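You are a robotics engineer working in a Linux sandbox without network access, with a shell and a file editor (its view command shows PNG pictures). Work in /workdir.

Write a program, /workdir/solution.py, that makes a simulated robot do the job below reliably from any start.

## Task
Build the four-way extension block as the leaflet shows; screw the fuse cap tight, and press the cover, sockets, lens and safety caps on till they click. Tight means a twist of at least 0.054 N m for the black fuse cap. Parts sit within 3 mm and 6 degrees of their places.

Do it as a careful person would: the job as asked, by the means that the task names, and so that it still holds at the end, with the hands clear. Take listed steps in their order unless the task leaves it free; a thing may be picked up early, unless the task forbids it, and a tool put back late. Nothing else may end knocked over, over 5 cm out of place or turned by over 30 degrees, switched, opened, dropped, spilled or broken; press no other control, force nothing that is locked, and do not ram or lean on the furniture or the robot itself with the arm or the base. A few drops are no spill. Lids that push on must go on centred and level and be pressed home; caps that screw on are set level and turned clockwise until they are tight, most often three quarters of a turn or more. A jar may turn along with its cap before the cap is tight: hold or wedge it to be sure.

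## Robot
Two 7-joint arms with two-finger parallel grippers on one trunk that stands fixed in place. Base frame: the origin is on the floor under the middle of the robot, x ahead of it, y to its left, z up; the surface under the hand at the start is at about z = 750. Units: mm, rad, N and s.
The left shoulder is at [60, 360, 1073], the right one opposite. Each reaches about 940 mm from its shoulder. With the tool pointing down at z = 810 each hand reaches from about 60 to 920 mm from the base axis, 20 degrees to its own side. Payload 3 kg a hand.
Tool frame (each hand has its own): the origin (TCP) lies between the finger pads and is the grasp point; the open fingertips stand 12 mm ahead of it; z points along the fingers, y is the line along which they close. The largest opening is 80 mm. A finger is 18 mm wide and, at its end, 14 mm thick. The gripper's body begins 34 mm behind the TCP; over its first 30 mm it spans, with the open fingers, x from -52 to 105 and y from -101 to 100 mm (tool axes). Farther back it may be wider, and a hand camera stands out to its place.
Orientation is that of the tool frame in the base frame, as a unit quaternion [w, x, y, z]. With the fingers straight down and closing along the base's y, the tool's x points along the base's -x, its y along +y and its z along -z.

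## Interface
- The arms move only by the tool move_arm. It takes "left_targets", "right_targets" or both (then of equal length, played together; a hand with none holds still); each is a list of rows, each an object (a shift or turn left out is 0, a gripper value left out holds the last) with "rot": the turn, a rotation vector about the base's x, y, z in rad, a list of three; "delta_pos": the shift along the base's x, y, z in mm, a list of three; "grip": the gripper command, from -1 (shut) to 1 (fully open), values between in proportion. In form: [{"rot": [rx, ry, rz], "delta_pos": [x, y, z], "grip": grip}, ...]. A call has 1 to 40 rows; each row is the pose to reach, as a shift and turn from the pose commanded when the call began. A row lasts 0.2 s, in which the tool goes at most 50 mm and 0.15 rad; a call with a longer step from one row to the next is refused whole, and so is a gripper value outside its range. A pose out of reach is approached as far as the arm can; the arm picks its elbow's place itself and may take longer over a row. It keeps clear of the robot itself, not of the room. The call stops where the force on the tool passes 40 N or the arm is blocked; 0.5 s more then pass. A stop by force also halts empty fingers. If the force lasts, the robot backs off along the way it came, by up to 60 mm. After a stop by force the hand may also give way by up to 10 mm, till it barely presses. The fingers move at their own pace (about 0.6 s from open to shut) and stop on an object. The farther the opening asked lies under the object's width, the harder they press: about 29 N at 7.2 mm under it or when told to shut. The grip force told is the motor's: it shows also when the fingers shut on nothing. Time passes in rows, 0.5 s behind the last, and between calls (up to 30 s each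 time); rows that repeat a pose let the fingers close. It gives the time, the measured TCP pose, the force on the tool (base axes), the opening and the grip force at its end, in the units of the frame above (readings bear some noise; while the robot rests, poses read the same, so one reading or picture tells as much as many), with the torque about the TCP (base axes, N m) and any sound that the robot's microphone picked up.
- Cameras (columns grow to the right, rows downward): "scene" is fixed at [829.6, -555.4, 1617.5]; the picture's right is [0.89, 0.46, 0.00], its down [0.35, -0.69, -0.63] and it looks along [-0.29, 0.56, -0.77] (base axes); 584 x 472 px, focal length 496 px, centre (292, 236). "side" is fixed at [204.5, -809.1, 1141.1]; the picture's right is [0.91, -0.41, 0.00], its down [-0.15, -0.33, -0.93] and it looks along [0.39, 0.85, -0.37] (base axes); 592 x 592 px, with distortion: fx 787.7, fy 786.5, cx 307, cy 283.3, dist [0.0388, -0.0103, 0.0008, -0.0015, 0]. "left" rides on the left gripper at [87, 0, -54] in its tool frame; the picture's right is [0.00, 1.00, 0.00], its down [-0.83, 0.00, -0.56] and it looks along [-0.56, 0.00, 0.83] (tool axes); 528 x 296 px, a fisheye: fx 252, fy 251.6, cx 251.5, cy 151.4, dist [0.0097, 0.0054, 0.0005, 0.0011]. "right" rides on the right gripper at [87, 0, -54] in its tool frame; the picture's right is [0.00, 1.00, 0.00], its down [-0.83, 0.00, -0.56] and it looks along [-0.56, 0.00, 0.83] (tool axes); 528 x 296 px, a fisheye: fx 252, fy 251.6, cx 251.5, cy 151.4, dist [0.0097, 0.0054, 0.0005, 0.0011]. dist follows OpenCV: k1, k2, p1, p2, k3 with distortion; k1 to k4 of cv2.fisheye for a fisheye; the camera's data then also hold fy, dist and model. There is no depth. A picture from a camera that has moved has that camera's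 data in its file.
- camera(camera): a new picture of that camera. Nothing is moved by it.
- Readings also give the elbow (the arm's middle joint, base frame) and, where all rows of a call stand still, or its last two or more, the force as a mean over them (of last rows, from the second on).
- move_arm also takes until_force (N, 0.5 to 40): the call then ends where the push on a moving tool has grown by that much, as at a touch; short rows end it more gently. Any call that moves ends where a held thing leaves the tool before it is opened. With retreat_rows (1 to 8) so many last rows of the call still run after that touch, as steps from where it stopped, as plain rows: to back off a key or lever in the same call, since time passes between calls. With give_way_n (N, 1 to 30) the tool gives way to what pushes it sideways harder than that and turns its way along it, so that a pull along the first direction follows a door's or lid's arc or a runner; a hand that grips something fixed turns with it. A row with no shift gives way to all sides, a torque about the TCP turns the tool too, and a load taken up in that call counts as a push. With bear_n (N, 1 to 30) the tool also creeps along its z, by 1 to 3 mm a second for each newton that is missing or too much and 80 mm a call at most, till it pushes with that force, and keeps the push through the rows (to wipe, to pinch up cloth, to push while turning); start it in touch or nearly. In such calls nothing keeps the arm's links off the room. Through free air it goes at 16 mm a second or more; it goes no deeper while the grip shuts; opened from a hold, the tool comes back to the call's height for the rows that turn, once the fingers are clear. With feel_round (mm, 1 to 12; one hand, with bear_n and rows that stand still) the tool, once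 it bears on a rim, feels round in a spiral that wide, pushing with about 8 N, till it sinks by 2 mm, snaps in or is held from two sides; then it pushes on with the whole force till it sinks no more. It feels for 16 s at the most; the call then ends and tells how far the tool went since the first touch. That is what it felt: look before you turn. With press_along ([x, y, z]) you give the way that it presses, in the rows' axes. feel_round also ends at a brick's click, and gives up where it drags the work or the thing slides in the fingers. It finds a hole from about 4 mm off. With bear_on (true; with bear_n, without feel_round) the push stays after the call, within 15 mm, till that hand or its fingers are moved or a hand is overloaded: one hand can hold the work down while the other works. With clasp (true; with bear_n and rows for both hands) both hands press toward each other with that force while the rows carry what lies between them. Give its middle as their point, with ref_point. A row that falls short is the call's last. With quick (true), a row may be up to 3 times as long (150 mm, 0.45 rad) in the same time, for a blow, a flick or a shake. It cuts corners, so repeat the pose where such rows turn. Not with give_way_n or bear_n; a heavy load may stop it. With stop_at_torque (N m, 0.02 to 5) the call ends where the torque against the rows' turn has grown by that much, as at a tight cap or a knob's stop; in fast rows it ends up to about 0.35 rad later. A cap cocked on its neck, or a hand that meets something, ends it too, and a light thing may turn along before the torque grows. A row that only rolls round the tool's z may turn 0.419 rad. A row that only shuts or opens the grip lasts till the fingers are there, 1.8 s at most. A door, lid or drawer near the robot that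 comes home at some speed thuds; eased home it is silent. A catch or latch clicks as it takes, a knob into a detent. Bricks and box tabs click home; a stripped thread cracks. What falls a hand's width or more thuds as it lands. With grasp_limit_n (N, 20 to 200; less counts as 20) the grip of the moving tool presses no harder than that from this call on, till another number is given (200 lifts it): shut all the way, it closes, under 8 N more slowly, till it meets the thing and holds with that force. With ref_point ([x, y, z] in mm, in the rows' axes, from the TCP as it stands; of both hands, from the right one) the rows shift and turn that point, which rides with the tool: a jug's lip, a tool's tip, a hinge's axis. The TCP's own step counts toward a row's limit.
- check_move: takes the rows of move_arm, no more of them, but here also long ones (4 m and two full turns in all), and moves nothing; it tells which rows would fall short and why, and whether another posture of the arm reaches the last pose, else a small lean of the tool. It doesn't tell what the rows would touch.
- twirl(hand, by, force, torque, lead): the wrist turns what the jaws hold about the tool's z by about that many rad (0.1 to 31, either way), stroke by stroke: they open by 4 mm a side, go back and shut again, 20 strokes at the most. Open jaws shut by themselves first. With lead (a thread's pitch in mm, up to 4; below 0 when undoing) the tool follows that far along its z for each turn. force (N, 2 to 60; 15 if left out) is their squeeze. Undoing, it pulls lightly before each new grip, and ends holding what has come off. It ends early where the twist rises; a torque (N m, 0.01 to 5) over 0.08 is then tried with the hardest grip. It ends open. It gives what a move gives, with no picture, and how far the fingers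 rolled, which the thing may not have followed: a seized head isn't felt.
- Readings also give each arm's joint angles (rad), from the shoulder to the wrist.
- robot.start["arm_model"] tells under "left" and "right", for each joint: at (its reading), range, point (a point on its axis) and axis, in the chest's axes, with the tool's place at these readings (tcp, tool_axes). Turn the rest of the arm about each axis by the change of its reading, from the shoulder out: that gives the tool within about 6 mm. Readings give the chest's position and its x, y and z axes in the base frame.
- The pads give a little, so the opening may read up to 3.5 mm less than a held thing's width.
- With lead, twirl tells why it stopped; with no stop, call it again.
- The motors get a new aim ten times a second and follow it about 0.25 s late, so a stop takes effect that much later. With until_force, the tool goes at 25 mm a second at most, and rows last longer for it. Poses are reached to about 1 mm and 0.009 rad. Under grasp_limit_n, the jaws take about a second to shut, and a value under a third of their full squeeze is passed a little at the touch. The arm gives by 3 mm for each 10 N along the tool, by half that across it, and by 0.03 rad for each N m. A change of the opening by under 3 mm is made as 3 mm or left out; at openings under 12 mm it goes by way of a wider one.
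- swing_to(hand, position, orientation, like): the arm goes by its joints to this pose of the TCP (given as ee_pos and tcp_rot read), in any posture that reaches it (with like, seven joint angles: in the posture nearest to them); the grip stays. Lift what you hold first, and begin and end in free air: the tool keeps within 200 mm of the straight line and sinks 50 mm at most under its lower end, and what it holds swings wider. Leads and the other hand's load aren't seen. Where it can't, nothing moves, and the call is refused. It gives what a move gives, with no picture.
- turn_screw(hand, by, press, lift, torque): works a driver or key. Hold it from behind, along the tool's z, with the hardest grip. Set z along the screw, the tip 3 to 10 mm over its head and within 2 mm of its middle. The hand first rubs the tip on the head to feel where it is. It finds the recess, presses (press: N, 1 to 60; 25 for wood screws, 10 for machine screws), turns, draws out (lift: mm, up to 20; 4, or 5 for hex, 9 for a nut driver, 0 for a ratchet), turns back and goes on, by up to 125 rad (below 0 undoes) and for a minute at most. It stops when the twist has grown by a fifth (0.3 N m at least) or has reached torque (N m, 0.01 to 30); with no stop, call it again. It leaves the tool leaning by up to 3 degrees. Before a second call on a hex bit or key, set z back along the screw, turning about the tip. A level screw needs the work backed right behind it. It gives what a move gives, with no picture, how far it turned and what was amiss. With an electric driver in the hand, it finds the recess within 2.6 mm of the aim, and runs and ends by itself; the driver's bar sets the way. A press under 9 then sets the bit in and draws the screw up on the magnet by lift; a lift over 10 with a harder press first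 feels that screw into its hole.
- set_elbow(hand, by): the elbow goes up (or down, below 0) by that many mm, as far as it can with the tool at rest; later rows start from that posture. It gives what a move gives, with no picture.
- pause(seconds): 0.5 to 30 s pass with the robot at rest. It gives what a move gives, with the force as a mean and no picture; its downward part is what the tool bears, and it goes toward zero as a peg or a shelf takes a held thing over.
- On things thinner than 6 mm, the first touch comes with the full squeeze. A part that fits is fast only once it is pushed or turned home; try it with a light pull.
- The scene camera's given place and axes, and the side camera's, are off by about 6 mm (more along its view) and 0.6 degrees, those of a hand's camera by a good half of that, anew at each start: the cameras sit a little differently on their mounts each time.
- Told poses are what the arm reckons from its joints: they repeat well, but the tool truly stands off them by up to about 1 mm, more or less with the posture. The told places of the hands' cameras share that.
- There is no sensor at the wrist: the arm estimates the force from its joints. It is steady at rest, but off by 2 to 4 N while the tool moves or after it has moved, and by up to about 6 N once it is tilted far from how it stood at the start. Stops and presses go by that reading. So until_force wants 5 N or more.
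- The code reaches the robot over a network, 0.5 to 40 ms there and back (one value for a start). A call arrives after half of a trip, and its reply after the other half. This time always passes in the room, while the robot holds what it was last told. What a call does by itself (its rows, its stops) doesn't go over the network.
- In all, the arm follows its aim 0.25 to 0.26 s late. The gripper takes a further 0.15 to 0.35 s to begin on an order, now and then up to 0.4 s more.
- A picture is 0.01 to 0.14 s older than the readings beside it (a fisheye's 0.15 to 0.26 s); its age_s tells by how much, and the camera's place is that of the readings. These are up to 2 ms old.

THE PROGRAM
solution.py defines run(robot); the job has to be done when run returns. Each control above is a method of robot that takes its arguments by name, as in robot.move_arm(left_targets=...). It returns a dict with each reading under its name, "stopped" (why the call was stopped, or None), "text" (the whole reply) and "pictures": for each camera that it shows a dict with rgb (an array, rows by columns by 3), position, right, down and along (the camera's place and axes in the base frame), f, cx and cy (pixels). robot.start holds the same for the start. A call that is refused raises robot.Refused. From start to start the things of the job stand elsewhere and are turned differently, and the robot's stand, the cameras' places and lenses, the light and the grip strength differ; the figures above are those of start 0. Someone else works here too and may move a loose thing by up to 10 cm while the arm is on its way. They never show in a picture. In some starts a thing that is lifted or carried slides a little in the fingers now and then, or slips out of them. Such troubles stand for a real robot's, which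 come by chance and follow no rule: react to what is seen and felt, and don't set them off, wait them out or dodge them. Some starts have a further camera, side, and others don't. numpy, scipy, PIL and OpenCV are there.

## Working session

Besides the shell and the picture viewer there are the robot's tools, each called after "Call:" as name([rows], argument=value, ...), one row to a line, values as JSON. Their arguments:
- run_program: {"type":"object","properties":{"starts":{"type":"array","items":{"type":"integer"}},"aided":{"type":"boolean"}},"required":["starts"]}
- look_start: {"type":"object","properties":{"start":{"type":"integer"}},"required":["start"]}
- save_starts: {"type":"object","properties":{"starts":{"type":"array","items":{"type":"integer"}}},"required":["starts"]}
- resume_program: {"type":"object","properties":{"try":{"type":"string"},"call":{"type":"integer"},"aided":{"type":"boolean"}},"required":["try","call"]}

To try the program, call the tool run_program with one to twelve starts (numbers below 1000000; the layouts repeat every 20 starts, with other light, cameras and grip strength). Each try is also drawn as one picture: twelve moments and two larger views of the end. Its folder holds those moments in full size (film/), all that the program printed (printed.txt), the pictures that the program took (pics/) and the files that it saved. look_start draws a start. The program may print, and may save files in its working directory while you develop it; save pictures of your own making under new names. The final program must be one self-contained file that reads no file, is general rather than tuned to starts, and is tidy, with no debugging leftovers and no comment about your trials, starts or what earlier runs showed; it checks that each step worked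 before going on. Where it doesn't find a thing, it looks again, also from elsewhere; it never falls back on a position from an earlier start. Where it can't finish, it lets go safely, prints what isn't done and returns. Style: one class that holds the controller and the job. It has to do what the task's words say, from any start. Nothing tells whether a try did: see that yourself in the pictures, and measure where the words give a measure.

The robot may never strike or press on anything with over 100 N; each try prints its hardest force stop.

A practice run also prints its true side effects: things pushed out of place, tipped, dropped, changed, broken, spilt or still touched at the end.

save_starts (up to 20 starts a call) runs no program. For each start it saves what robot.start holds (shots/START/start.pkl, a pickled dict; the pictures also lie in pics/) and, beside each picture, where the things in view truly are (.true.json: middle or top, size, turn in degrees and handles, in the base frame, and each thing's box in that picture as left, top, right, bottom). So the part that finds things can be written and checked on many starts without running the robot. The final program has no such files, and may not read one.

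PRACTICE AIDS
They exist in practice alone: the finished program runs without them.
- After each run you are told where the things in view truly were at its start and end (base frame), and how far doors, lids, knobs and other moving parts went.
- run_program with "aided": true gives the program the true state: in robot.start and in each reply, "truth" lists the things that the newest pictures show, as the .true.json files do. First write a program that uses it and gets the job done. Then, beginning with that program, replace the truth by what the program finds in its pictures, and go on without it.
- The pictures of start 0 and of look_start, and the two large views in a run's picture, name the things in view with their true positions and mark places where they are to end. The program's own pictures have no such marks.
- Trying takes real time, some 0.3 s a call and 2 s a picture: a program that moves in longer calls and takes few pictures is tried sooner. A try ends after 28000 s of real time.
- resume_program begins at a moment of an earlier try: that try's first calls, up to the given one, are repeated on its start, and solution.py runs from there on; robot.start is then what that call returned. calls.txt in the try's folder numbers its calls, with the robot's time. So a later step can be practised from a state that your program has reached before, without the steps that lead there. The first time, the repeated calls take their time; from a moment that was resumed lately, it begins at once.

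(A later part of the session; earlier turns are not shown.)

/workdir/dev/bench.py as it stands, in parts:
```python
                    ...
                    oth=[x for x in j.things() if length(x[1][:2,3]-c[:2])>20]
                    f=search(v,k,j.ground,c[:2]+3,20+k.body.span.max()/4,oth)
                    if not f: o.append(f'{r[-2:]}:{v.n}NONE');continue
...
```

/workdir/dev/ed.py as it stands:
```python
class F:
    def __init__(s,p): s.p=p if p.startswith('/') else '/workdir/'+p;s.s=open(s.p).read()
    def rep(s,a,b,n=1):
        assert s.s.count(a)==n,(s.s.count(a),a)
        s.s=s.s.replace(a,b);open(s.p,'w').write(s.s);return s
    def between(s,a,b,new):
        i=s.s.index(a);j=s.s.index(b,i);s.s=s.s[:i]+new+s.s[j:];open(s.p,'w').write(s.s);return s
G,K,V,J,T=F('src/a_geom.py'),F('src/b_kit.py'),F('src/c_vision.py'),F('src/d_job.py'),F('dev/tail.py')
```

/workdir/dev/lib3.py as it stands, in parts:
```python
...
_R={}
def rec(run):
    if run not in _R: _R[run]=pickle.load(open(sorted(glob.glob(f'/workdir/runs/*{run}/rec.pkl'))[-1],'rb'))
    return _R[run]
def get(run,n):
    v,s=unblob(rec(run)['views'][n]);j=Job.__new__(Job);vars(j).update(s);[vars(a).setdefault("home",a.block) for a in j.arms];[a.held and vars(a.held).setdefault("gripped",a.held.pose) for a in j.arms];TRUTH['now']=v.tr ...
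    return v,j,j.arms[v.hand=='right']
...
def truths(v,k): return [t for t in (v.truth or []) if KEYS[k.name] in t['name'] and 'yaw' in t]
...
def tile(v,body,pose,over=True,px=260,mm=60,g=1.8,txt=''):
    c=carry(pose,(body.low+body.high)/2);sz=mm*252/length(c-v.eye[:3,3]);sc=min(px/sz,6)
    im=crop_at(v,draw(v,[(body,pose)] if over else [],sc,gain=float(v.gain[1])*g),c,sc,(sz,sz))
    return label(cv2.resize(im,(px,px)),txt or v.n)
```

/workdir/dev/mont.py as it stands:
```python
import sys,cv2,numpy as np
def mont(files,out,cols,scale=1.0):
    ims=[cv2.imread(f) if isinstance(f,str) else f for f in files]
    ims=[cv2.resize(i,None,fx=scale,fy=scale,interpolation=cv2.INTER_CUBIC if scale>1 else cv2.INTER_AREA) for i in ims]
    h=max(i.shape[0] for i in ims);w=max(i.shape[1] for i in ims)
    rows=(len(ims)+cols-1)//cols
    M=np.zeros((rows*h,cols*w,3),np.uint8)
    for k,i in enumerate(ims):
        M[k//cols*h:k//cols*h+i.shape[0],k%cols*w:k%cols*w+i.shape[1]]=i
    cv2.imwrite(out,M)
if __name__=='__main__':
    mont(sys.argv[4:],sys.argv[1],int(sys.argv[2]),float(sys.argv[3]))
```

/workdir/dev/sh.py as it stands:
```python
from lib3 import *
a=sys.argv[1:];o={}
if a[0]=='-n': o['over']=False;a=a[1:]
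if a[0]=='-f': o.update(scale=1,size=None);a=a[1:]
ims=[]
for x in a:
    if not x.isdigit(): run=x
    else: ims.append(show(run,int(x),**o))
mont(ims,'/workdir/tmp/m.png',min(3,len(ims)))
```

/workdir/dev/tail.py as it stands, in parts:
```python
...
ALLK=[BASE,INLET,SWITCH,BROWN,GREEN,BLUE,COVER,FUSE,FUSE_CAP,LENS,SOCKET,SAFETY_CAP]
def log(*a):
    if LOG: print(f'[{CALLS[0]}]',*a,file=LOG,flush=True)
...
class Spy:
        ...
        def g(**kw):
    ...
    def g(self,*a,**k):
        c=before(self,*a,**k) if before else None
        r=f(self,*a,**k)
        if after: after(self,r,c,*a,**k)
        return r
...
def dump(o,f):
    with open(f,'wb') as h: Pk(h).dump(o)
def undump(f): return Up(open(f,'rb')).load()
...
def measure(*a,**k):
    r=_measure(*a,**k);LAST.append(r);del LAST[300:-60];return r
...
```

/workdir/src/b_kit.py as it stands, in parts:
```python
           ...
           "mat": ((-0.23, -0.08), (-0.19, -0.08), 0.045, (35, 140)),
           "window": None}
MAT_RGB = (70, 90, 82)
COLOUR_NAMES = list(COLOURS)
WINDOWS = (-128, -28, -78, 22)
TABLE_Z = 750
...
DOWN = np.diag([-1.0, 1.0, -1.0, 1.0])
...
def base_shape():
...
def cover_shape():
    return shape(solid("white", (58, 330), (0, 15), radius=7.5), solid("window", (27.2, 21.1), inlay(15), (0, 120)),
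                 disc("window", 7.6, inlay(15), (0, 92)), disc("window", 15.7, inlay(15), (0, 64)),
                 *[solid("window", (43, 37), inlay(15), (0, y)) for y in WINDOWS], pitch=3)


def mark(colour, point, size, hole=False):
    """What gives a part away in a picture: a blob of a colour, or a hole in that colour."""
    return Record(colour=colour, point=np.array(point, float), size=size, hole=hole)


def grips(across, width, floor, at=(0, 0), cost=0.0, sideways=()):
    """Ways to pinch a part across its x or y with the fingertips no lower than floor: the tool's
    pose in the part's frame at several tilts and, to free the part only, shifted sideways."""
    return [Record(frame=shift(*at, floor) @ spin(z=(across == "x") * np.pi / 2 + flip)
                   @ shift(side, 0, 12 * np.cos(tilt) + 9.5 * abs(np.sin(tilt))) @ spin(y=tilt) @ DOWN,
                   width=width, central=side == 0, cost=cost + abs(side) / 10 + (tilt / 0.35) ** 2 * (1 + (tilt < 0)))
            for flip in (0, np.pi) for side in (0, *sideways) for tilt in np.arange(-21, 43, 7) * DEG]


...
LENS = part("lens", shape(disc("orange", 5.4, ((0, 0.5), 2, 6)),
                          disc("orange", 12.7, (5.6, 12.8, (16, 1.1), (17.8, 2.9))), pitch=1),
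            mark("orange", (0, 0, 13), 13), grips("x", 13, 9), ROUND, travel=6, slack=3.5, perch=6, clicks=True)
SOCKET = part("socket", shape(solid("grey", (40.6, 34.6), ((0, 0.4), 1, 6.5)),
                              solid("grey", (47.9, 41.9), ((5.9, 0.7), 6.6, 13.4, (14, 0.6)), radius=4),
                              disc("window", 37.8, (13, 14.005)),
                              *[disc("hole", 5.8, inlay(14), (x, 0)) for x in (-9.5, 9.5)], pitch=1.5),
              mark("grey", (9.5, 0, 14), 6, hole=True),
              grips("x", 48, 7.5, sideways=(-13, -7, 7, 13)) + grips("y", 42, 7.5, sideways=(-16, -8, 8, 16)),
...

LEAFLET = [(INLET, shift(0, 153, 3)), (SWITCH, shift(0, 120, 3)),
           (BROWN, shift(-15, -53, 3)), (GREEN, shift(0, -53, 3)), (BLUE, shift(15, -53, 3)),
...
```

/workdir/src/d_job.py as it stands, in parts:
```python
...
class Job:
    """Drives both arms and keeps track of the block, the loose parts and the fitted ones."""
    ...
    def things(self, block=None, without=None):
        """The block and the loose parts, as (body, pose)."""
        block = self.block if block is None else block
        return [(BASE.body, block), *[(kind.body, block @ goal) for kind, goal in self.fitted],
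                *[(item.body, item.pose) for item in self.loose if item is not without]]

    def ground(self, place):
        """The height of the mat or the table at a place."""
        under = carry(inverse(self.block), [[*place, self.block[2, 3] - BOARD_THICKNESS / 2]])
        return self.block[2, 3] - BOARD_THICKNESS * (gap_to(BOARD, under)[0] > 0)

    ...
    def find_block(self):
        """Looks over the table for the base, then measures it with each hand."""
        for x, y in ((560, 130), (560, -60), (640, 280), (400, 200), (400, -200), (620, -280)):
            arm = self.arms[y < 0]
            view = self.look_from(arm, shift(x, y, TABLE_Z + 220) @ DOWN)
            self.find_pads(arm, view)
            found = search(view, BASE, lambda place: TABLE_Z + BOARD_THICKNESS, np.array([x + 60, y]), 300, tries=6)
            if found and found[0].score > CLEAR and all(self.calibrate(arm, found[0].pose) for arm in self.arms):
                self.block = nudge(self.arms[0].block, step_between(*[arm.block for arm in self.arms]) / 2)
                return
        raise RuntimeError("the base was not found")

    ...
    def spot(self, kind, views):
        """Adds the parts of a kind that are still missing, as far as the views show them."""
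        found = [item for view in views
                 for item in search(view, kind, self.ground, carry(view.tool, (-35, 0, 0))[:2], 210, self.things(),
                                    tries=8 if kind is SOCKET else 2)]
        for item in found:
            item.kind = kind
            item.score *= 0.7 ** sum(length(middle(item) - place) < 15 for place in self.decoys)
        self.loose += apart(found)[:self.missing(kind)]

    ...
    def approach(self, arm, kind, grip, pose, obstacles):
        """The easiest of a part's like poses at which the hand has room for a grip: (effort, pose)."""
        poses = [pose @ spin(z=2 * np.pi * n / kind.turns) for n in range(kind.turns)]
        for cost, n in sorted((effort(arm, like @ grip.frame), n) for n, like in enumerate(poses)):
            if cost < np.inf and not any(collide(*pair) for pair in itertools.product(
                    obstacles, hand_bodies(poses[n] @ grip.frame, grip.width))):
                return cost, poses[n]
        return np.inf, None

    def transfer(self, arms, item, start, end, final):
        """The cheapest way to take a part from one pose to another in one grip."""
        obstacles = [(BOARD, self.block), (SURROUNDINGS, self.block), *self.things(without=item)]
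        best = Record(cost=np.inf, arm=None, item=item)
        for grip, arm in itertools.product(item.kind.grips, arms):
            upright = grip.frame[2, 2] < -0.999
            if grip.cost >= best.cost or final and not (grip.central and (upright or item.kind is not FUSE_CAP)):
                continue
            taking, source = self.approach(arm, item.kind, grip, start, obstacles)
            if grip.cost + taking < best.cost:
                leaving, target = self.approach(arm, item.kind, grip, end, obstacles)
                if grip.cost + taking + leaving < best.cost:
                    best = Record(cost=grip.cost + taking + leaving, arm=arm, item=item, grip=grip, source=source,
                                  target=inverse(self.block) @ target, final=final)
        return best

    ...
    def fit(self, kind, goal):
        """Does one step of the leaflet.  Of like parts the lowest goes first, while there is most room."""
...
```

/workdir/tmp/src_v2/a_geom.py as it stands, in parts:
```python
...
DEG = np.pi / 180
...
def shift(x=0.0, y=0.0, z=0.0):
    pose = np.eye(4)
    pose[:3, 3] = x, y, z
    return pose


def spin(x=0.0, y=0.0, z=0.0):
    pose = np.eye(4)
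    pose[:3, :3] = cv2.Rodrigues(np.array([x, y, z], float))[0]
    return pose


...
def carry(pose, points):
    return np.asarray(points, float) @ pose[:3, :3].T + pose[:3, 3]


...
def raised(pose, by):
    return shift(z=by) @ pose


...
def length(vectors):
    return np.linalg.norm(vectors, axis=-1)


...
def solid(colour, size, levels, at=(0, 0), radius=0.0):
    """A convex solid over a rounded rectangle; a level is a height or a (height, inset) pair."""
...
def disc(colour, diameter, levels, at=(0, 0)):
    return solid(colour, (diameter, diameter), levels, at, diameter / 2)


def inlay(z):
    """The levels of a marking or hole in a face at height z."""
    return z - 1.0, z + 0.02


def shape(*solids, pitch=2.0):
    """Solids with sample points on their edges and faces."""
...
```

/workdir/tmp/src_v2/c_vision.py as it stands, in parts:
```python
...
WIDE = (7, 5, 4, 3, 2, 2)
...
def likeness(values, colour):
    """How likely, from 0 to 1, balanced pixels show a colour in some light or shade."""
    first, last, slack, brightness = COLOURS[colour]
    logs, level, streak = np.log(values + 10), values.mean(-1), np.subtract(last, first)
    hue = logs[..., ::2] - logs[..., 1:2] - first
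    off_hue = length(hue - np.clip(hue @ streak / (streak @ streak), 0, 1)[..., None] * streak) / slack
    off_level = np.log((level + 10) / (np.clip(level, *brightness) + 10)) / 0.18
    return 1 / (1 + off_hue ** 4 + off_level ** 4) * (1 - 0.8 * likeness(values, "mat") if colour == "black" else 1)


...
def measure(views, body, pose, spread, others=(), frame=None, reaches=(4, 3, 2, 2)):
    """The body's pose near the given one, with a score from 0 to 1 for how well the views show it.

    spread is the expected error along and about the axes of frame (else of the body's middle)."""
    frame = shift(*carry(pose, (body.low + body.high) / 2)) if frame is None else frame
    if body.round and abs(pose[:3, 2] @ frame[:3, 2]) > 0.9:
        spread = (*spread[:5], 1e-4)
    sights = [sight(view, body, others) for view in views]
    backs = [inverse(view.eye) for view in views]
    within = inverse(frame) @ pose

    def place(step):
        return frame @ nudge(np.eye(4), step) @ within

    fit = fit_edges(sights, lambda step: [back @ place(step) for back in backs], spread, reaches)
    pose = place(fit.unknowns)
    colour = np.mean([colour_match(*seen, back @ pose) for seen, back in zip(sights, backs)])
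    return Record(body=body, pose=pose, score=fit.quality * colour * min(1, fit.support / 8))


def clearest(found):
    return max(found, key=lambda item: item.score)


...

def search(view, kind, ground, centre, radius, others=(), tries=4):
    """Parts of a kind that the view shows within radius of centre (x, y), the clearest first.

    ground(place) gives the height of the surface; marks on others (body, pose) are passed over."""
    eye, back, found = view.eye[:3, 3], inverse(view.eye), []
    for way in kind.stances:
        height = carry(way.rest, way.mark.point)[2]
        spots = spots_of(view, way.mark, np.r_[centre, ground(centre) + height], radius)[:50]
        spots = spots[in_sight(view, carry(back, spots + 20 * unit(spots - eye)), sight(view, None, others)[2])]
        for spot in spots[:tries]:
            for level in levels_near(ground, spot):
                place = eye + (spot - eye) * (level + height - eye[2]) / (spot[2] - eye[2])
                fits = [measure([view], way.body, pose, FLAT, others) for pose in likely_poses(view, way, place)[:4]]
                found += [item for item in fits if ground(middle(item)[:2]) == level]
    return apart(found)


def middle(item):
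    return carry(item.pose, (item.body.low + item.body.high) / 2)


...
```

View /workdir/tmp/m.png

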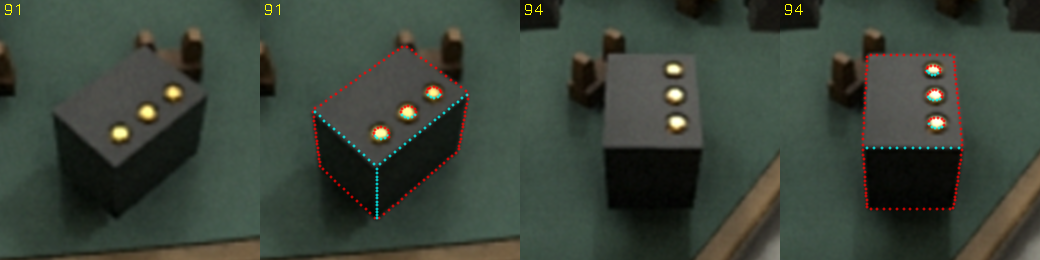

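```bash
cd /workdir; f(){ awk -F'[][]' -v a=$2 -v b=$3 '$2>=a&&$2<=b' runs/$1/log.txt | grep -v -E "$4" | sed -E 's/-0\.0/0/g; s/ 0\.0/ 0/g'| cut -c1-190; echo; }; declare -f f > dev/f.sh; f 016_start79 405 600 "~|insert/|release|spot (cover|safety)| block | held |pinch/" | head -50; f 016_start81 326 352 "zzz"
```

```text
[407]  confirm True 0.70 0.70 (617.6 -204.7 762.4|0.0 0 -179.9)
[410]  settle 0.74>0.74 (617.4 -204.7 762.7|0 0 0.1)
[410]  pinch right final cost 0.6 w48 s0.82 (617.3 -204.6 782.2|0 0 90.2) -> (580.1 22.2 806.9|0.0 0 90.1) T-err(0.3 0.4 0.7) yaw 0 Ttilt 0
[424]  MOUNT FAILED
[428] spot socket 0.31 (600.1 -104.9 762.4|0 0 10.8)
[436]  confirm False 01 01 (600.1 -104.9 762.4|0 0 10.8)
[441] spot socket 0.34 (519.0 -98.2 762.4|0.0 0 -3.0)
[441]  TAKE FAILED 0.18
[449]  confirm False 0.28 0.28 (519.0 -98.2 762.4|0.0 0 -3.0)
[452] spot socket 0.17 (519.5 -98.1 762.4|0 0 -2.8)
[452]  TAKE FAILED 0.11
[456]  confirm False 0.28 0.28 (519.5 -98.1 762.4|0 0 -2.8)
[459] spot socket NONE
[459]  TAKE FAILED 0.28
[462]  confirm True 0.71 0.71 (618.4 -132.1 762.4|0.0 0 -177.1)
[466]  settle 0.74>0.73 (618.3 -132.1 762.5|0 0 -177.2)
[466]  pinch right final cost 0.6 w48 s0.77 (618.2 -132.0 782.0|0.0 0 92.7) -> (580.1 22.2 806.9|0.0 0 90.1) T-err(0.2 0 0.5) yaw -0 Ttilt 0
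[479]  seat (579.8 22.4 806.6)
[480]    mount/insert r t761 (579.1 22.5 815.3) F (0.1 2.0 -0.3) op 47.5 E-190  
[484]    press/lower r t770 (580.1 22.4 805.8) F (-0.6 2.1 2.0) op 47.5 E-185 touch ['heard: snap']
[489]  inspect 0.87>0.87 (-0.1 0.3 -0.1|0.0 0 0.2) misfit 0.4 T-err(0.1 0.2 0.4) yaw 0 Ttilt 0
[489] ===== socket 12 cpu 127
[519] spot socket 0.16 (517.1 -101.7 762.4|0.0 0 7.4)
[525]  confirm False 0.13 0.23 (517.1 -101.7 762.4|0.0 0 7.4)
[530] spot socket NONE
[530]  TAKE FAILED 0.30
[563] spot socket NONE
[597] spot socket NONE

[326]  block 0.79>0.81 (630.3 100.0 761.8|0.0 0 -0.1) T-err(0.3 0 0.2) yaw -0 Ttilt 0
[326]  inspect 0.81>0.81 (-0.4 -0.3 0|0 0 0) misfit 0.5 T-err(0.1 0.2 0.4) yaw -0 Ttilt 0
[326] ===== lens 8 cpu 89
[327]     ~ look_from/travel r t534 (740.8 -144.8 840.7) F (0.7 0.5 -1.6) op 79.9 E-298  
[328]     ~ travel/swing r t534 (742.0 -144.9 841.6) F (0.6 1.0 -1.1) op 79.9 E-271  
[329]     ~ look_from/travel r t535 (753.7 -178.7 839.7) F (1.5 0.5 -1.5) op 79.9 E-285  
[330]     ~ travel/swing r t536 (753.5 -178.0 840.2) F (0.1 0.3 -0.8) op 79.9 E-270  
[332]  confirm True 0.10 0.44 (750.2 -174.9 768.6|0 0 0)
[333]     ~ look_from/travel r t540 (751.2 -176.0 838.7) F (2.5 1.1 -1.2) op 26.9 E-248  
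[335]  settle 0.51>0.51 (750.1 -174.9 768.5|0 0 -75.0)
[335]  pinch right final cost 0.9 w13 s0.57 (750.0 -174.9 790.6|1.8 -6.8 15.0) -> (630.1 192.2 809.7|6.1 -3.5 60.0) T-err(0 0.1 0.4) yaw 0 Ttilt 0
[336]     ~ pinch/travel r t542 (750.3 -175.2 838.5) F (0.5 0.1 -0.6) op 21.8 E-248  
[337]     ~ pinch/travel r t543 (750.7 -175.5 813.4) F (0.2 -0.8 -0.8) op 21.8 E-246  
[338]    pinch/lower r t545 (749.8 -175.9 790.4) F (1.7 -0.8 -1.6) op 21.8 E-245  
[339]    pinch/set_opening r t546 (750.5 -174.8 791.1) F (0.6 0.5 -1.5) op 11.5 E-245 stopped in row 1 (right hand): the force on the tool passed its limit at 40 N (the readings are from aft
[340]     ~ pinch/rise r t547 (750.6 -175.0 816.7) F (1.6 1.0 -1.9) op 13.0 E-247  
[341]     ~ bring/travel r t549 (652.8 125.0 848.2) F (0.5 -0.1 -1.0) op 13.0 E-163  
[342]     ~ bring/travel r t550 (630.7 192.3 848.6) F (1.0 0.1 0) op 13.0 E-141  
[343]     ~ travel/swing r t552 (630.6 192.7 847.6) F (0.2 0.9 -0.8) op 13.0 E-126  
[344]     ~ bring/travel r t552 (631.0 192.1 845.4) F (1.2 0.8 -2.2) op 13.0 E-125  
[346]  held 00>0.00 00>0.00 (0.2 -0.1 0|0.0 0 0) T-err(-119.3 366.2 54.5) yaw -1 Ttilt 0
[346]  block 0.71>0.75 (630.1 100.3 762.0|0.0 0 -0.1) T-err(0.1 0.3 0.3) yaw -0 Ttilt 0
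[347]     ~ bring/travel r t555 (630.4 192.7 848.0) F (0.8 0.2 -1.5) op 13.0 E-126  
[348]     ~ bring/travel r t555 (631.2 193.1 822.2) F (0.9 0.5 -1.6) op 13.0 E-124  
[350]  held 00>0.00 00>0.00 (0.3 0 0|0 0 0) T-err(-119.9 367.3 31.2) yaw -1 Ttilt 0
[350]  block 0.67>0.76 (630.2 100.6 762.0|0.0 0 -0.1) T-err(0.2 0.6 0.4) yaw -0 Ttilt 0
[350]  seat (630.7 193.3 809.6)
[351]    mount/insert r t558 (630.7 193.1 819.1) F (1.4 0.2 0.1) op 13.0 E-123  
[352]    insert/lower r t559 (630.8 193.1 806.7) F (1.1 -0.5 0.6) op 13.0 E-123  
```

```bash
cd /workdir/dev; export OMP_NUM_THREADS=1; cat > drops.py <<'E'
from lib3 import *
from lib3 import _R
def collect():
    D=[]
    for r in ('015_start41','015_start46','015_start49','015_start52'):
        for l in open(f'/workdir/runs/{r}/log.txt'):
            m=re.search(r'DROP ([a-z ]+) (\d+) from .* tilt (\d+)',l)
            if m and int(m.group(3))>10:
                ns=[n for n in sorted(rec(r)['views']) if n>=int(m.group(2))][:3];k=[k for k in ALLK if k.name==m.group(1)][0]
                vs=[get(r,n) for n in ns];t=min(truths(vs[2][0],k) or truths(vs[0][0],k),key=lambda t:length(t['centre']-vs[2][0].tool[:3,3]))
                D.append((r[-2:],k,[v[0] for v in vs],vars(vs[0][1]),t))
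        _R.clear()
    for r,k,ns in (('016_start79',SOCKET,(441,449,452)),('013_start62',LENS,(439,443,446)),('013_start68',LENS,None)):
        if ns is None: ns=[n for n in sorted(rec(r)['views']) if 393<n<=404][-3:]
        ns=[min(rec(r)['views'],key=lambda m:abs(m-n)) for n in ns]
        vs=[get(r,n) for n in ns];t=min(truths(vs[1][0],k),key=lambda t:length(t['centre']-vs[1][0].tool[:3,3]))
        D.append((r[-2:],k,[v[0] for v in vs],vars(vs[0][1]),t))
    dump(D,'/workdir/tmp/drops.pkl')
if __name__=='__main__':
    collect();D=undump('/workdir/tmp/drops.pkl');ims=[]
    for i,(r,k,vs,s,t) in enumerate(D):
        p=shift(*t['centre']-(k.body.low+k.body.high)/2)
        ims.append(tile(vs[1],k.body,p,False,px=200,mm=70 if 'rail' not in k.name else 160,g=1.5,txt=f"{i} {r} {k.name} {t['tilt']}"))
    mont(ims,'/workdir/tmp/m.png',7)
E
python3 drops.py
```

```text
(no output)
```

View /workdir/tmp/m.png

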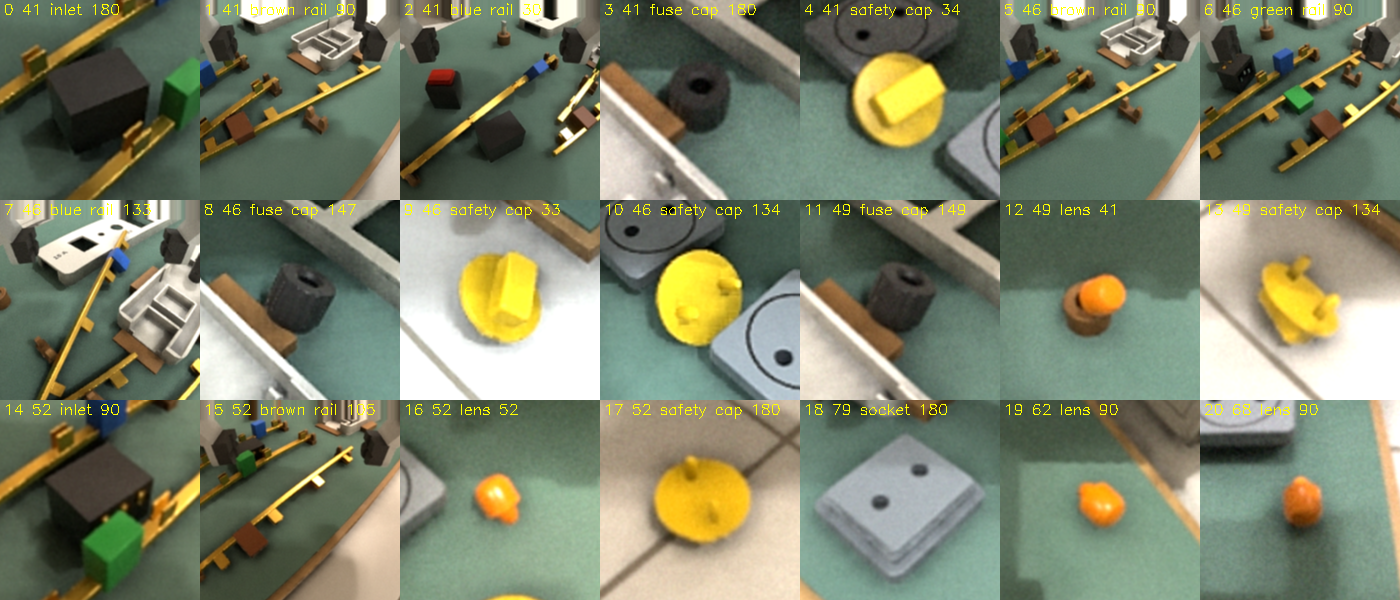

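```bash
cd /workdir/dev; export OMP_NUM_THREADS=1; cat > e_.py <<'E'
from ed import *
K.between('def grips(','LEAFLET =','''def grips(across, width, floor, at=(0, 0), cost=0.0, sideways=(), tilts=range(-21, 43, 7)):
    """Ways to pinch a part across its x or y with the fingertips no lower than floor: the tool's
    pose in the part's frame at several tilts and, to free the part only, shifted sideways."""
    return [Record(frame=shift(*at, floor) @ spin(z=(across == "x") * np.pi / 2 + flip)
                   @ shift(side, 0, 12 * np.cos(tilt) + 9.5 * abs(np.sin(tilt))) @ spin(y=tilt) @ DOWN,
                   width=width, aside=abs(side), cost=cost + abs(side) / 10 + (tilt / 0.35) ** 2 * (1 + (tilt < 0)))
            for flip in (0, np.pi) for side in (0, *sideways, *np.negative(sideways)) for tilt in np.radians(tilts)]


def holds(across, width, depth, frame=spin(y=np.pi)):
    """Ways to pinch a fallen part that leave its top free: so deep past the origin of a frame, against its z."""
    return [Record(frame=frame @ grip.frame, width=width, cost=grip.aside / 10)
            for grip in grips(across, width, -depth, sideways=(3.2, 6.4, 9.6), tilts=range(-90, 91, 15))]


def stance(body, sign, tilt=(0, 0), height=0.0):
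    """A way in which a loose part shows: its shape, its mark and its pose over the ground."""
    rest = spin(*np.radians(tilt))
    return Record(body=body, mark=sign, rest=raised(rest, height - carry(rest, body.corners)[:, 2].min()))


def part(name, body, sign, turns=1, travel=9, slack=1.5, clicks=False, pinches=(), perch=None, housed=(),
         falls=(), fallen_sign=None, fallen_pinches=()):
    """A kind of part.  It looks the same at so many turns about z, sinks by travel into its place (less
    slack under a light push), and may wait in a holder: perch above the mat, or in the stances housed.
    After a fall it may lie tilted about x and y by one of the pairs of degrees in falls."""
    return Record(name=name, body=body, turns=turns, travel=travel, slack=slack, clicks=clicks,
                  grips=sorted(pinches, key=lambda grip: grip.cost), holds=fallen_pinches,
                  stances=[*housed, *[stance(body, sign, height=z) for z in (perch, 0) if z is not None]],
                  falls=[stance(body, fallen_sign or sign, tilt) for tilt in falls])


def like_poses(kind, pose):
    return [pose @ spin(z=2 * np.pi * n / kind.turns) for n in range(kind.turns)]


def rail(colour, y):
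    body = shape(solid(colour, (9.5, 15.7), (0, 19.3), (0, y)), solid("brass", (6, 190), (0, 3)),
                 *[solid("brass", (4.1, 8.2), (2, 11.5), (0, clip)) for clip in (-75, -25, 25, 75)])
    strip = [hold for place in {-50, 0, 50} - {y} for side in (1, -1)
             for hold in holds("x", 3, 2.5, shift(0, place, 1.5) @ spin(y=side * np.pi / 2))]
    return part(colour + " rail", body, mark(colour, (0, y, 14), 14), turns=1 if y else 2,
                pinches=grips("y", 16, 12.5, (0, y)), perch=6, falls=[(0, 90), (0, -90)],
                fallen_sign=mark(colour, (0, y, 10), 16), fallen_pinches=strip)


ROUND = 24
FUSE_SOLIDS = disc("steel", 6.2, (0, 6.5)), disc("sand", 5.7, (6.5, 25.5)), disc("steel", 6.2, (25.5, 32))
BASE = part("base", base_shape(), mark("black", (0, 64, 22), 17))
INLET = part(
    "inlet", shape(solid("black", (28, 20), (0, 22.6)), solid("window", (20.6, 2), (5, 17.2), (0, 9.02)),
                   *[disc("brass", 3.2, (21, 23.4), (x, -5)) for x in (-8, 0, 8)], pitch=1.5),
    mark("black", (0, 0, 3), 26), travel=13, slack=2, pinches=grips("x", 28, 14.3) + grips("y", 20, 11, cost=0.5),
    falls=[(90, 0), (-90, 0), (0, 90), (0, -90), (180, 0)], fallen_sign=mark("black", (0, 0, 11), 26),
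    fallen_pinches=holds("x", 28, 11.5) + holds("y", 20, 11.5))
SWITCH = part(
    "switch", shape(solid("black", (25.2, 18.3), (0, 30)), solid("red", (19.9, 14), (30, (34, 0.25)), radius=2),
                    pitch=1.5),
    mark("red", (0, 0, 33), 18), turns=2, slack=3, pinches=grips("x", 26, 16) + grips("y", 20, 24, cost=1.5),
    falls=[(90, 0), (0, 90), (180, 0)], fallen_sign=mark("black", (0, 0, 15), 28),
    fallen_pinches=holds("x", 26, 13) + holds("y", 20, 13))
BROWN, GREEN, BLUE = rail("brown", 50), rail("green", 0), rail("blue", -50)
COVER = part("cover", cover_shape(), mark("white", (0, 64, 15), 16, hole=True), slack=2.5, clicks=True,
             pinches=grips("x", 58, 3) + grips("y", 13, 9, (0, -3), cost=1))
FUSE = part(
    "fuse", shape(*FUSE_SOLIDS, pitch=1), mark("sand", (0, 0, 20), 8), ROUND, travel=19, slack=5,
    pinches=grips("y", 6, 22), falls=[(90, 0)], fallen_pinches=holds("y", 6, 17),
    housed=[stance(shape(*FUSE_SOLIDS, disc("wood", 17, (0, 13)), pitch=1.5), mark("wood", (0, 0, 8), 17))])
FUSE_CAP = part(
    "fuse cap", shape(disc("black", 20.4, ((0, 0.7), 3, 13.5, (17, 0.7))), disc("hole", 8.5, UNDERSIDE), pitch=1.5),
    mark("black", (0, 0, 6), 21), ROUND, travel=13, slack=8.5, pinches=grips("y", 21, 5),
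    falls=[(90, 0), (180, 0)], fallen_sign=mark("black", (0, 0, 10), 21), fallen_pinches=holds("y", 21, 12))
LENS = part(
    "lens", shape(disc("orange", 5.4, ((0, 0.5), 2, 6)), disc("orange", 12.7, (5.6, 12.8, (16, 1.1), (17.8, 2.9))),
                  pitch=1),
    mark("orange", (0, 0, 13), 13), ROUND, travel=6, slack=3.5, clicks=True, pinches=grips("x", 13, 9), perch=6,
    falls=[(55, 0), (90, 0), (180, 0)], fallen_sign=mark("orange", (0, 0, 11), 13), fallen_pinches=holds("y", 6, 4.8))
SOCKET = part(
    "socket", shape(solid("grey", (40.6, 34.6), ((0, 0.4), 1, 6.5)),
                    solid("grey", (47.9, 41.9), ((5.9, 0.7), 6.6, 13.4, (14, 0.6)), radius=4),
                    disc("window", 37.8, (13, 14.005)),
                    *[disc("hole", 5.8, face, (x, 0)) for x in (-9.5, 9.5) for face in (inlay(14), UNDERSIDE)],
                    pitch=1.5),
    mark("grey", (9.5, 0, 14), 6, hole=True), turns=2, travel=6, slack=3.5, clicks=True,
    pinches=grips("x", 48, 7.5, sideways=(7, 13)) + grips("y", 42, 7.5, sideways=(8, 16)),
    falls=[(180, 0)], fallen_sign=mark("grey", (9.5, 0, 0), 6, hole=True),
    fallen_pinches=holds("x", 48, 12.5) + holds("y", 42, 12.5))
SAFETY_CAP = part(
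    "safety cap", shape(disc("yellow", 33, (9.6, 12.3)),
                        solid("yellow", (24, 11.8), (12, 21.3, (22.3, 0.9)), radius=1.5),
                        *[disc("yellow", 4.2, ((0, 0.6), 2, 10), (x, 0)) for x in (-9.5, 9.5)], pitch=1.5),
    mark("yellow", (0, 0, 15), 30), turns=2, travel=10, slack=6, clicks=True, perch=3,
    pinches=grips("y", 11.5, 15) + grips("x", 24, 15, cost=1.5),
    falls=[(34, 0), (134, 0), (180, 0)], fallen_sign=mark("yellow", (0, 0, 12), 30),
    fallen_pinches=holds("x", 23.5, 8.5))

''')
K.rep('WINDOWS = (','UNDERSIDE = -0.02, 1.0\nWINDOWS = (')
V.rep('def search(view, kind, ground','def search(view, stances, ground')
V.rep('"""Parts of a kind that the view shows within','"""Parts that the view shows in one of the stances within')
V.rep('for way in kind.stances:','for way in stances:')
V.rep('return Record(body=body, pose=pose, score=','return Record(body=body, pose=pose, support=fit.support, score=')
V.rep('''    return 1 / (1 + off_hue ** 4 + off_level ** 4) * (1 - 0.8 * likeness(values, "mat") if colour == "black" else 1)
''','''    match = 1 / (1 + off_hue ** 4 + off_level ** 4)
    if colour in GLARES:
        match = np.maximum(match, 0.5 * likeness(values, GLARES[colour]))
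    return match * (1 - 0.8 * likeness(values, "mat")) if colour == "black" else match
''')
K.rep('''           "window": None}
''','''           "sheen": ((-0.03, -0.02), (0.02, 0.01), 0.05, (45, 90)),
           "gleam": ((0.0, 0.0), (0.1, -0.5), 0.12, (190, 500)),
           "window": None}
GLARES = {"black": "sheen", "brass": "gleam"}
''')
J.rep('search(view, BASE,','search(view, BASE.stances,')
J.rep('search(view, kind, self.ground','search(view, kind.stances, self.ground',2)
J.rep('(grip.central and','(grip.aside == 0 and')
J.rep('''        poses = [pose @ spin(z=2 * np.pi * n / kind.turns) for n in range(kind.turns)]
''','''        poses = like_poses(kind, pose)
''')
E
python3 e_.py; sed -i 's/search(v,k,/search(v,k.stances,/' bench.py; cat > fx.py <<'E'
from lib3 import *
D=undump('/workdir/tmp/drops.pkl');ims=[]
def tilt(p): return np.arccos(np.clip(p[2,2],-1,1))/DEG
for i,(r,k,vs,s,t) in enumerate(D):
    if sys.argv[2:] and str(i) not in sys.argv[2:] or i%2!=int(sys.argv[1]) and int(sys.argv[1])<2: continue
    j=Job.__new__(Job);vars(j).update(s);c=np.array(t['centre']);t0=time.process_time()
    if r in('41','46','49','52'): j.fitted=[]
    oth=[x for x in j.things() if not(x[0] is k.body and length(x[1][:2,3]-c[:2])<20)]
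    f=search(vs[0],k.stances+k.falls,j.ground,carry(vs[0].tool,(-35,0,0))[:2],210,oth,tries=2)
    o=f"{i} {k.name} T{t['tilt']} top:"+(f"{f[0].score:.2f} e{length(middle(f[0])-c):.0f}" if f else 'NONE')+f' {time.process_time()-t0:.0f}s |'
    R=[]
    for way in k.stances+k.falls:
        G=[g for v in vs for g in search(v,[way],j.ground,c[:2]+3,20+k.body.span.max()/4,oth,tries=2)]
        F=[measure(vs,way.body,g.pose,(5,5,5,.3,.3,.3),oth,reaches=WIDE) for g in G]
        if F: R.append((tilt(way.rest),clearest(F)))
    R.sort(key=lambda x:-x[1].score*x[1].support**.5)
    print(o,' '.join(f"{a:.0f}>{tilt(b.pose):.0f}:{b.score:.2f}/{b.score*b.support**.5:.1f},e{length(middle(b)-c):.0f}" for a,b in R[:4]),f'{time.process_time()-t0:.0f}s',flush=True)
E
(python3 fx.py 0 >/tmp/a.txt 2>&1 & python3 fx.py 1 > /tmp/b.txt 2>&1; wait); cat /tmp/a.txt /tmp/b.txt | sort -k2,3 -s
```

```text
2 blue rail T30 top:0.40 e12 2s | 0>31:0.61/15.7,e1 0>30:0.59/15.3,e2 90>87:0.29/8.3,e15 90>66:0.23/6.4,e11 13s
7 blue rail T133 top:0.52 e100 3s | 90>129:0.63/16.6,e0 90>118:0.33/5.6,e100 0>1:0.16/4.5,e5 0>4:0.16/4.4,e8 10s
1 brown rail T90 top:0.56 e2 4s | 90>61:0.57/15.4,e3 0>24:0.49/14.1,e7 0>25:0.45/13.0,e10 90>89:0.32/8.3,e101 18s
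5 brown rail T90 top:0.57 e2 6s | 90>62:0.57/15.5,e4 0>22:0.48/13.9,e4 0>24:0.41/11.7,e10 90>64:0.29/7.0,e101 21s
15 brown rail T105 top:0.43 e3 7s | 90>116:0.57/15.6,e1 90>114:0.25/6.4,e99 0>7:0.15/4.2,e6 0>8:0.14/4.1,e10 18s
8 fuse cap T147 top:0.45 e2 1s | 0>10:0.37/5.0,e1 180>172:0.34/4.9,e1 90>81:0.37/4.8,e2 3s
3 fuse cap T180 top:0.49 e1 1s | 180>175:0.44/6.3,e1 0>4:0.43/5.5,e1 90>88:0.36/4.8,e2 2s
11 fuse cap T149 top:0.52 e2 1s | 180>168:0.33/4.7,e3 90>101:0.36/4.6,e1 0>12:0.31/4.1,e3 3s
6 green rail T90 top:0.69 e1 3s | 90>90:0.63/18.1,e1 90>90:0.63/18.0,e1 12s
0 inlet T180 top:0.48 e2 4s | 180>179:0.43/7.2,e1 90>95:0.35/6.1,e2 0>1:0.29/5.4,e1 90>95:0.26/5.1,e2 15s
14 inlet T90 top:0.36 e8 7s | 90>90:0.33/5.6,e0 180>173:0.22/3.9,e1 90>101:0.20/3.3,e6 90>89:0.17/3.2,e8 18s
12 lens T41 top:0.64 e17 1s | 55>42:0.50/6.3,e1 0>22:0.51/5.8,e2 0>17:0.39/4.4,e3 180>168:0.26/3.7,e7 4s
16 lens T52 top:NONE 0s | 55>52:0.39/4.7,e1 0>46:0.38/4.5,e1 180>154:0.31/4.3,e2 90>73:0.34/4.2,e3 3s
20 lens T90 top:0.36 e1 1s | 90>88:0.39/5.0,e1 55>88:0.39/5.0,e1 0>11:0.38/4.6,e2 180>169:0.31/4.4,e3 5s
19 lens T90 top:0.25 e3 1s | 0>29:0.41/4.2,e2 0>29:0.40/4.2,e2 55>29:0.39/4.0,e2 180>153:0.31/3.9,e3 5s
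4 safety cap T34 top:0.64 e2 5s | 34>34:0.63/10.7,e1 134>147:0.45/7.7,e0 0>21:0.44/7.5,e2 0>21:0.43/7.5,e2 15s
10 safety cap T134 top:0.61 e2 3s | 134>133:0.67/11.7,e1 34>47:0.51/8.4,e1 0>16:0.27/4.8,e1 0>12:0.27/4.8,e1 13s
9 safety cap T33 top:0.61 e2 2s | 34>34:0.70/11.2,e1 0>23:0.44/7.4,e2 134>134:0.32/5.7,e3 180>161:0.31/5.5,e2 13s
13 safety cap T134 top:0.51 e2 3s | 134>133:0.54/9.7,e1 0>16:0.22/3.7,e2 34>28:0.21/3.4,e4 180>179:0.19/3.3,e1 14s
17 safety cap T180 top:NONE 0s | 180>178:0.42/6.3,e1 0>2:0.30/4.8,e1 0>2:0.30/4.7,e1 34>31:0.18/2.8,e4 6s
18 socket T180 top:0.48 e1 2s | 180>179:0.48/11.2,e1 0>8:0.36/8.0,e2 8s
```

```bash
cd /workdir; source dev/f.sh; f 016_start83 228 352 "~|insert/rub|release|pinch/|mount/ins" | head -50; f 016_start94 452 475 "~"; cd dev; export OMP_NUM_THREADS=1; python3 sh.py -f start83 243 247
```

```text
[231]  confirm True 0.82 0.82 (840.4 -0.7 762.5|0.0 0 0)
[235]  settle 0.70>0.74 (840.2 -0.8 762.1|0 0 0)
[235]  pinch right final cost 4.5 w13 s0.63 (840.0 -4.0 786.1|0 -28.0 180.0) -> (729.9 -3.3 802.5|0.1 -28.0 180.1) T-err(0 -1.0 0.6) yaw -0 Ttilt 0
[243]  held 0.80>0.81 0.80>0.81 0.80>0.82 (0.3 0.2 0.3|-0.1 0.1 -0.1) T-err(0.0 -0.1 -0.2) yaw 0 Ttilt 0
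[243]  block 0.74>0.94 (729.9 -0.2 762.3|0 0 0.3) T-err(-0.1 -0.2 0.7) yaw 0 Ttilt 0
[247]  held 0.78>0.78 0.78>0.79 0.78>0.79 (0.3 0.2 0.3|-0.1 0.1 -0.1) T-err(0.0 0 0.5) yaw 0 Ttilt 0
[247]  block 0.56<<0.99 (724.6 -0.2 763.3|0.0 0 0.5) T-err(-5.4 -0.2 1.7) yaw 1 Ttilt 0
[247]  seat (725.0 -3.1 803.9)
[249]    insert/lower r t357 (725.5 -2.7 809.0) F (-2.7 0.1 2.4) op 12.4 E-180 touch 
[251]    insert/lower r t360 (724.1 -3.0 807.7) F (-0.6 -0.3 4.2) op 12.4 E-180 touch 
[269]    insert/lower r t380 (724.7 -6.3 806.0) F (-1.7 0 2.7) op 12.4 E-179 touch 
[270]    press/lower r t385 (724.7 -6.2 804.0) F (-4.5 0.9 1.6) op 12.4 E-179 touch 
[277]  block 0.34<<0.53 (726.3 -2.8 763.1|1.7 -8.0 0.9) T-err(-6.0 -3.3 1.3) yaw 1 Ttilt 0
[277]  inspect 0.73>0.92 (-0.3 -0.5 0|0.1 0 -0.2) misfit 1.1 T-err(6.9 2.7 -1.0) yaw -1 Ttilt 10
[281]    prod/lower r t401 (723.8 -56.4 807.3) F (-0.5 1.0 4.3) op 0 E-181 touch 
[282]    press/lower r t405 (724.4 -56.1 807.0) F (-2.0 -0.4 5.0) op 0 E-183 touch 
[286]    prod/lower r t411 (721.3 74.8 811.3) F (-3.2 0.1 4.1) op 0 E-152 touch 
[287]    press/lower r t416 (722.3 75.0 810.1) F (-10.0 -6.0 31.9) op 0 E-151  
[291]    prod/lower r t422 (724.7 -156.8 802.9) F (-2.5 -0.5 3.0) op 0 E-193 touch 
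[292]    press/lower r t427 (725.6 -156.4 802.9) F (-3.6 -1.2 7.6) op 0 E-194 touch 
[293]  MOUNT FAILED
[301]  confirm True 0.51 0.51 (725.9 -4.1 778.9|1.7 -8.1 -0.2)
[305]  settle 07<<0.77 (725.7 -3.5 780.2|2.3 -9.7 -0.2)
[305]  pinch left final cost 0.8 w58 s0.86 (723.1 -4.1 794.9|2.3 -9.7 -90.2) -> (729.9 -0.3 793.5|0 0 -89.9) T-err(-0.6 0.2 0.6) yaw -0 Ttilt 10
[314]  held 0.51>0.51 0.51>0.52 0.51>0.52 (-0.1 0 0.2|0.0 0 0) T-err(0.0 -0.3 0.3) yaw 0 Ttilt 0
[314]  block 00>0.00 (729.8 0.3 762.2|0.0 0 0.4) T-err(-1.2 0.3 0.6) yaw 0 Ttilt 0
[318]  held 0.58>0.60 0.58>0.60 0.58>0.61 (-0.1 -0.1 0.2|0.0 -0.1 0) T-err(-0.4 -0.1 -0.2) yaw 0 Ttilt 1
[318]  block 00>0.00 (729.8 0.3 762.2|0.0 0 0.4) T-err(-1.2 0.3 0.6) yaw 0 Ttilt 0
[318]  seat (729.9 -0.4 794.6)
[320]    insert/lower l t465 (729.8 -0.7 799.3) F (0.7 1.6 -0.7) op 57.8 E199 touch 
[329]    insert/lower l t475 (731.4 -1.5 797.5) F (-0.1 1.2 0.5) op 57.8 E202 touch 
[341]  INSERT FAILED
[345]  held 0.49>0.51 0.49>0.52 0.49>0.61 (-0.2 -0.1 0|0 0 0) T-err(-0.8 0.1 0.7) yaw -0 Ttilt 1
[345]  block 00>0.00 (729.8 0.3 762.2|0.0 0 0.4) T-err(-0.2 1.3 0.6) yaw 0 Ttilt 0
[345]  seat (729.9 -0.4 794.4)
[347]    insert/lower l t494 (730.3 -0.7 797.6) F (-0.8 -0.2 -0.1) op 57.8 E202 touch 
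[349]    insert/lower l t496 (729.5 -0.5 795.4) F (0.8 0.4 -0.3) op 57.8 E201 touch 
[350]    press/lower l t501 (730.0 -0.7 794.4) F (0.7 0.7 0.4) op 57.8 E201 touch ['heard: snap']

[454]  confirm True 0.78 0.79 (539.3 -87.3 750.7|0.0 0 170.6)
[457]  settle 0.80>0.80 (539.3 -87.3 750.6|0 0 170.6)
[457]  pinch left final cost 0.6 w42 s0.81 (539.3 -87.3 770.1|0 0 -9.4) -> (680.2 121.9 807.2|0 0 0) T-err(0.3 -0.3 0.6) yaw -0 Ttilt 0
[460]    pinch/lower l t775 (539.5 -86.3 770.4) F (0.3 -1.2 -0.6) op 51.0 E135  
[461]    pinch/set_opening l t776 (539.1 -87.5 770.3) F (0.5 -1.3 0.9) op 0 E135  
[462]    pinch/set_opening l t778 (539.1 -87.4 770.3) F (0.4 -1.4 0.8) op 49.4 E135  
[463]  PINCH FAILED
[463]  TAKE FAILED 0.81
[466]  confirm False 03 03 (539.3 -87.3 750.6|0 0 170.6)
[469] spot socket 0.77 (502.9 -33.2 750.7|0.0 0 -12.4)
[469]  TAKE FAILED 02
[472]  confirm True 0.83 0.84 (502.8 -33.3 750.7|0.0 0 167.6)
[475]  settle 0.82>0.83 (502.9 -33.3 750.6|0.0 0 167.7)
[475]  pinch left final cost 0.6 w42 s0.82 (502.8 -33.2 770.1|0.0 0 -12.3) -> (680.2 121.9 807.2|0 0 0) T-err(-0.2 -0.2 0.6) yaw -0 Ttilt 0
```

View /workdir/tmp/m.png

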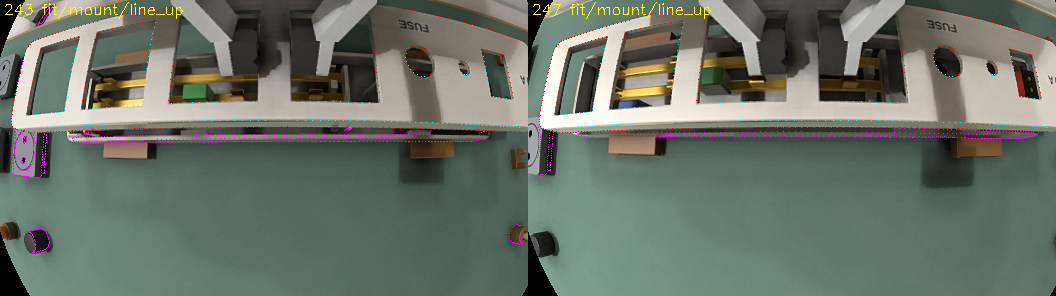

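```bash
cd /workdir; for r in runs/01[36]_*; do awk '/===== cover/,/===== fuse/' $r/log.txt | grep -E " block | pinch " | sed -E 's/\[[0-9]+\] +//; s/ yaw.*//; s/pinch (.).*(w[0-9]+) .*/\1\2/; s/block ([^ ]+) \([^)]*\) T-err/\1/' | tr '\n' ' ' | sed "s/^/${r:14} /" | cut -c1-150; echo; done; grep -h " block .*<<" runs/01[36]_*/log.txt | cut -c1-120
```

```text
61 lw58 0.00>0.00(1.0 1.0 0.4) 0.00>0.00(1.0 1.0 0.4) 0.89>0.90(1.0 0.8 -0.1) 

62 rw58 0.00>0.00(-0.8 -0.2 0.5) 0.00>0.00(-0.8 -0.2 0.5) 0.87>0.88(-0.4 0.0 0.1) 

64 lw58 0.00>0.00(-0.0 -0.1 0.4) 0.00>0.00(-0.0 -0.1 0.4) 0.90>0.90(-0.4 -0.5 0.1) 


66 rw58 0.00>0.00(-0.2 -0.1 0.6) 0.00>0.00(-0.2 -0.1 0.6) 0.94>0.94(-0.3 -0.1 0.1) 

67 rw58 0.00>0.00(0.4 -0.5 1.1) 0.00>0.00(0.4 -0.5 1.1) 0.95>0.95(0.2 -0.2 0.8) 

68 lw13 0.63>0.64(0.2 -0.8 0.7) 0.53>0.57(0.0 -1.1 0.8) 0.65>0.74(-0.1 0.5 0.5) 

70 rw58 0.00>0.00(0.8 -0.5 1.1) 0.00>0.00(0.8 -0.5 1.1) 0.91>0.91(1.2 -0.7 0.5) 

71 lw58 0.00>0.00(0.3 0.1 0.7) 0.00>0.00(0.3 0.1 0.7) 0.93>0.93(0.2 0.2 0.3) 

73 lw58 0.00>0.00(0.1 0.7 1.6) 0.00>0.00(0.1 0.7 1.6) 0.93>0.94(0.7 0.7 0.7) 

75 rw58 0.00>0.00(-0.1 -0.2 0.3) 0.00>0.00(-0.1 -0.2 0.3) 0.94>0.94(0.4 -0.4 0.0) 

76 lw58 0.00>0.00(0.6 -0.0 1.0) 0.00>0.00(0.6 -0.0 1.0) 0.92>0.92(0.4 -0.1 0.4) 

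77 lw58 0.00>0.00(-0.3 1.0 0.6) 0.00>0.00(-0.3 1.0 0.6) 0.93>0.93(0.4 0.4 0.1) 

78 lw58 0.00>0.00(0.2 1.0 0.4) 0.00>0.00(0.2 1.0 0.4) 0.93>0.93(-0.2 0.1 -0.2) 

79 lw58 0.00>0.00(-0.3 0.1 0.5) 0.00>0.00(-0.3 0.1 0.5) 0.91>0.91(0.6 -0.1 -0.0) 

80 lw58 0.00>0.00(-0.9 0.1 0.7) 0.00>0.00(-0.9 0.1 0.7) 0.92>0.92(0.1 -0.2 0.2) 

81 lw58 0.00>0.00(1.0 0.9 1.0) 0.00>0.00(1.0 0.9 1.0) 0.94>0.94(1.0 0.2 0.6) 

82 rw58 0.00>0.00(0.1 -0.2 1.4) 0.00>0.00(0.1 -0.2 1.4) 0.91>0.92(-0.1 -0.1 0.9) 

83 rw13 0.74>0.94(-0.1 -0.2 0.7) 0.56<<0.99(-5.4 -0.2 1.7) 0.34<<0.53(-6.0 -3.3 1.3) lw58 0.00>0.00(-1.2 0.3 0.6) 0.00>0.00(-1.2 0.3 0.6) 0.00>0.00(-0


88 lw13 0.68>0.70(-0.3 0.0 0.4) 0.57>0.61(-0.1 0.5 0.3) 0.70>0.72(-0.5 0.9 0.1) 

89 lw58 0.00>0.00(-1.1 0.2 0.3) 0.00>0.00(-1.1 0.2 0.3) 0.90>0.90(-1.2 -0.2 -0.3) 

92 rw58 0.00>0.00(0.4 0.2 0.5) 0.00>0.00(0.4 0.2 0.5) 0.89>0.90(0.6 0.4 -0.2) 

94 lw58 0.00>0.00(0.8 0.2 0.8) 0.00>0.00(0.8 0.2 0.8) 0.91>0.91(-0.2 0.1 0.5) 

[318]  block 0.00<<0.05 (730.4 149.6 762.3|0.0 -0.0 0.2) T-err(0.4 0.6 0.7) yaw 0 Ttilt 0
[381]  block 0.03<<0.09 (730.4 149.6 762.3|0.0 -0.0 0.2) T-err(0.4 0.6 0.7) yaw 0 Ttilt 0
[295]  block 0.72<<0.93 (581.4 100.2 761.5|0.4 -0.4 0.3) T-err(1.3 0.1 -0.1) yaw 0 Ttilt 0
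[331]  block 0.65<<0.91 (580.8 100.8 761.1|0.3 -0.4 0.1) T-err(0.7 0.7 -0.5) yaw 0 Ttilt 0
[341]  block 0.68<<0.88 (581.7 49.4 762.5|0.2 -0.6 0.4) T-err(1.6 -0.7 0.9) yaw 0 Ttilt 0
[359]  block 0.66<<0.90 (580.7 -0.6 761.6|0.3 -0.3 -0.1) T-err(0.7 -0.7 -0.1) yaw -0 Ttilt 0
[247]  block 0.56<<0.99 (724.6 -0.2 763.3|0.0 -0.0 0.5) T-err(-5.4 -0.2 1.7) yaw 1 Ttilt 0
[277]  block 0.34<<0.53 (726.3 -2.8 763.1|1.7 -8.0 0.9) T-err(-6.0 -3.3 1.3) yaw 1 Ttilt 0
[434]  block 0.58<<0.79 (729.3 150.4 762.6|0.4 -2.9 -0.3) T-err(-1.5 0.2 0.9) yaw -0 Ttilt 0
```

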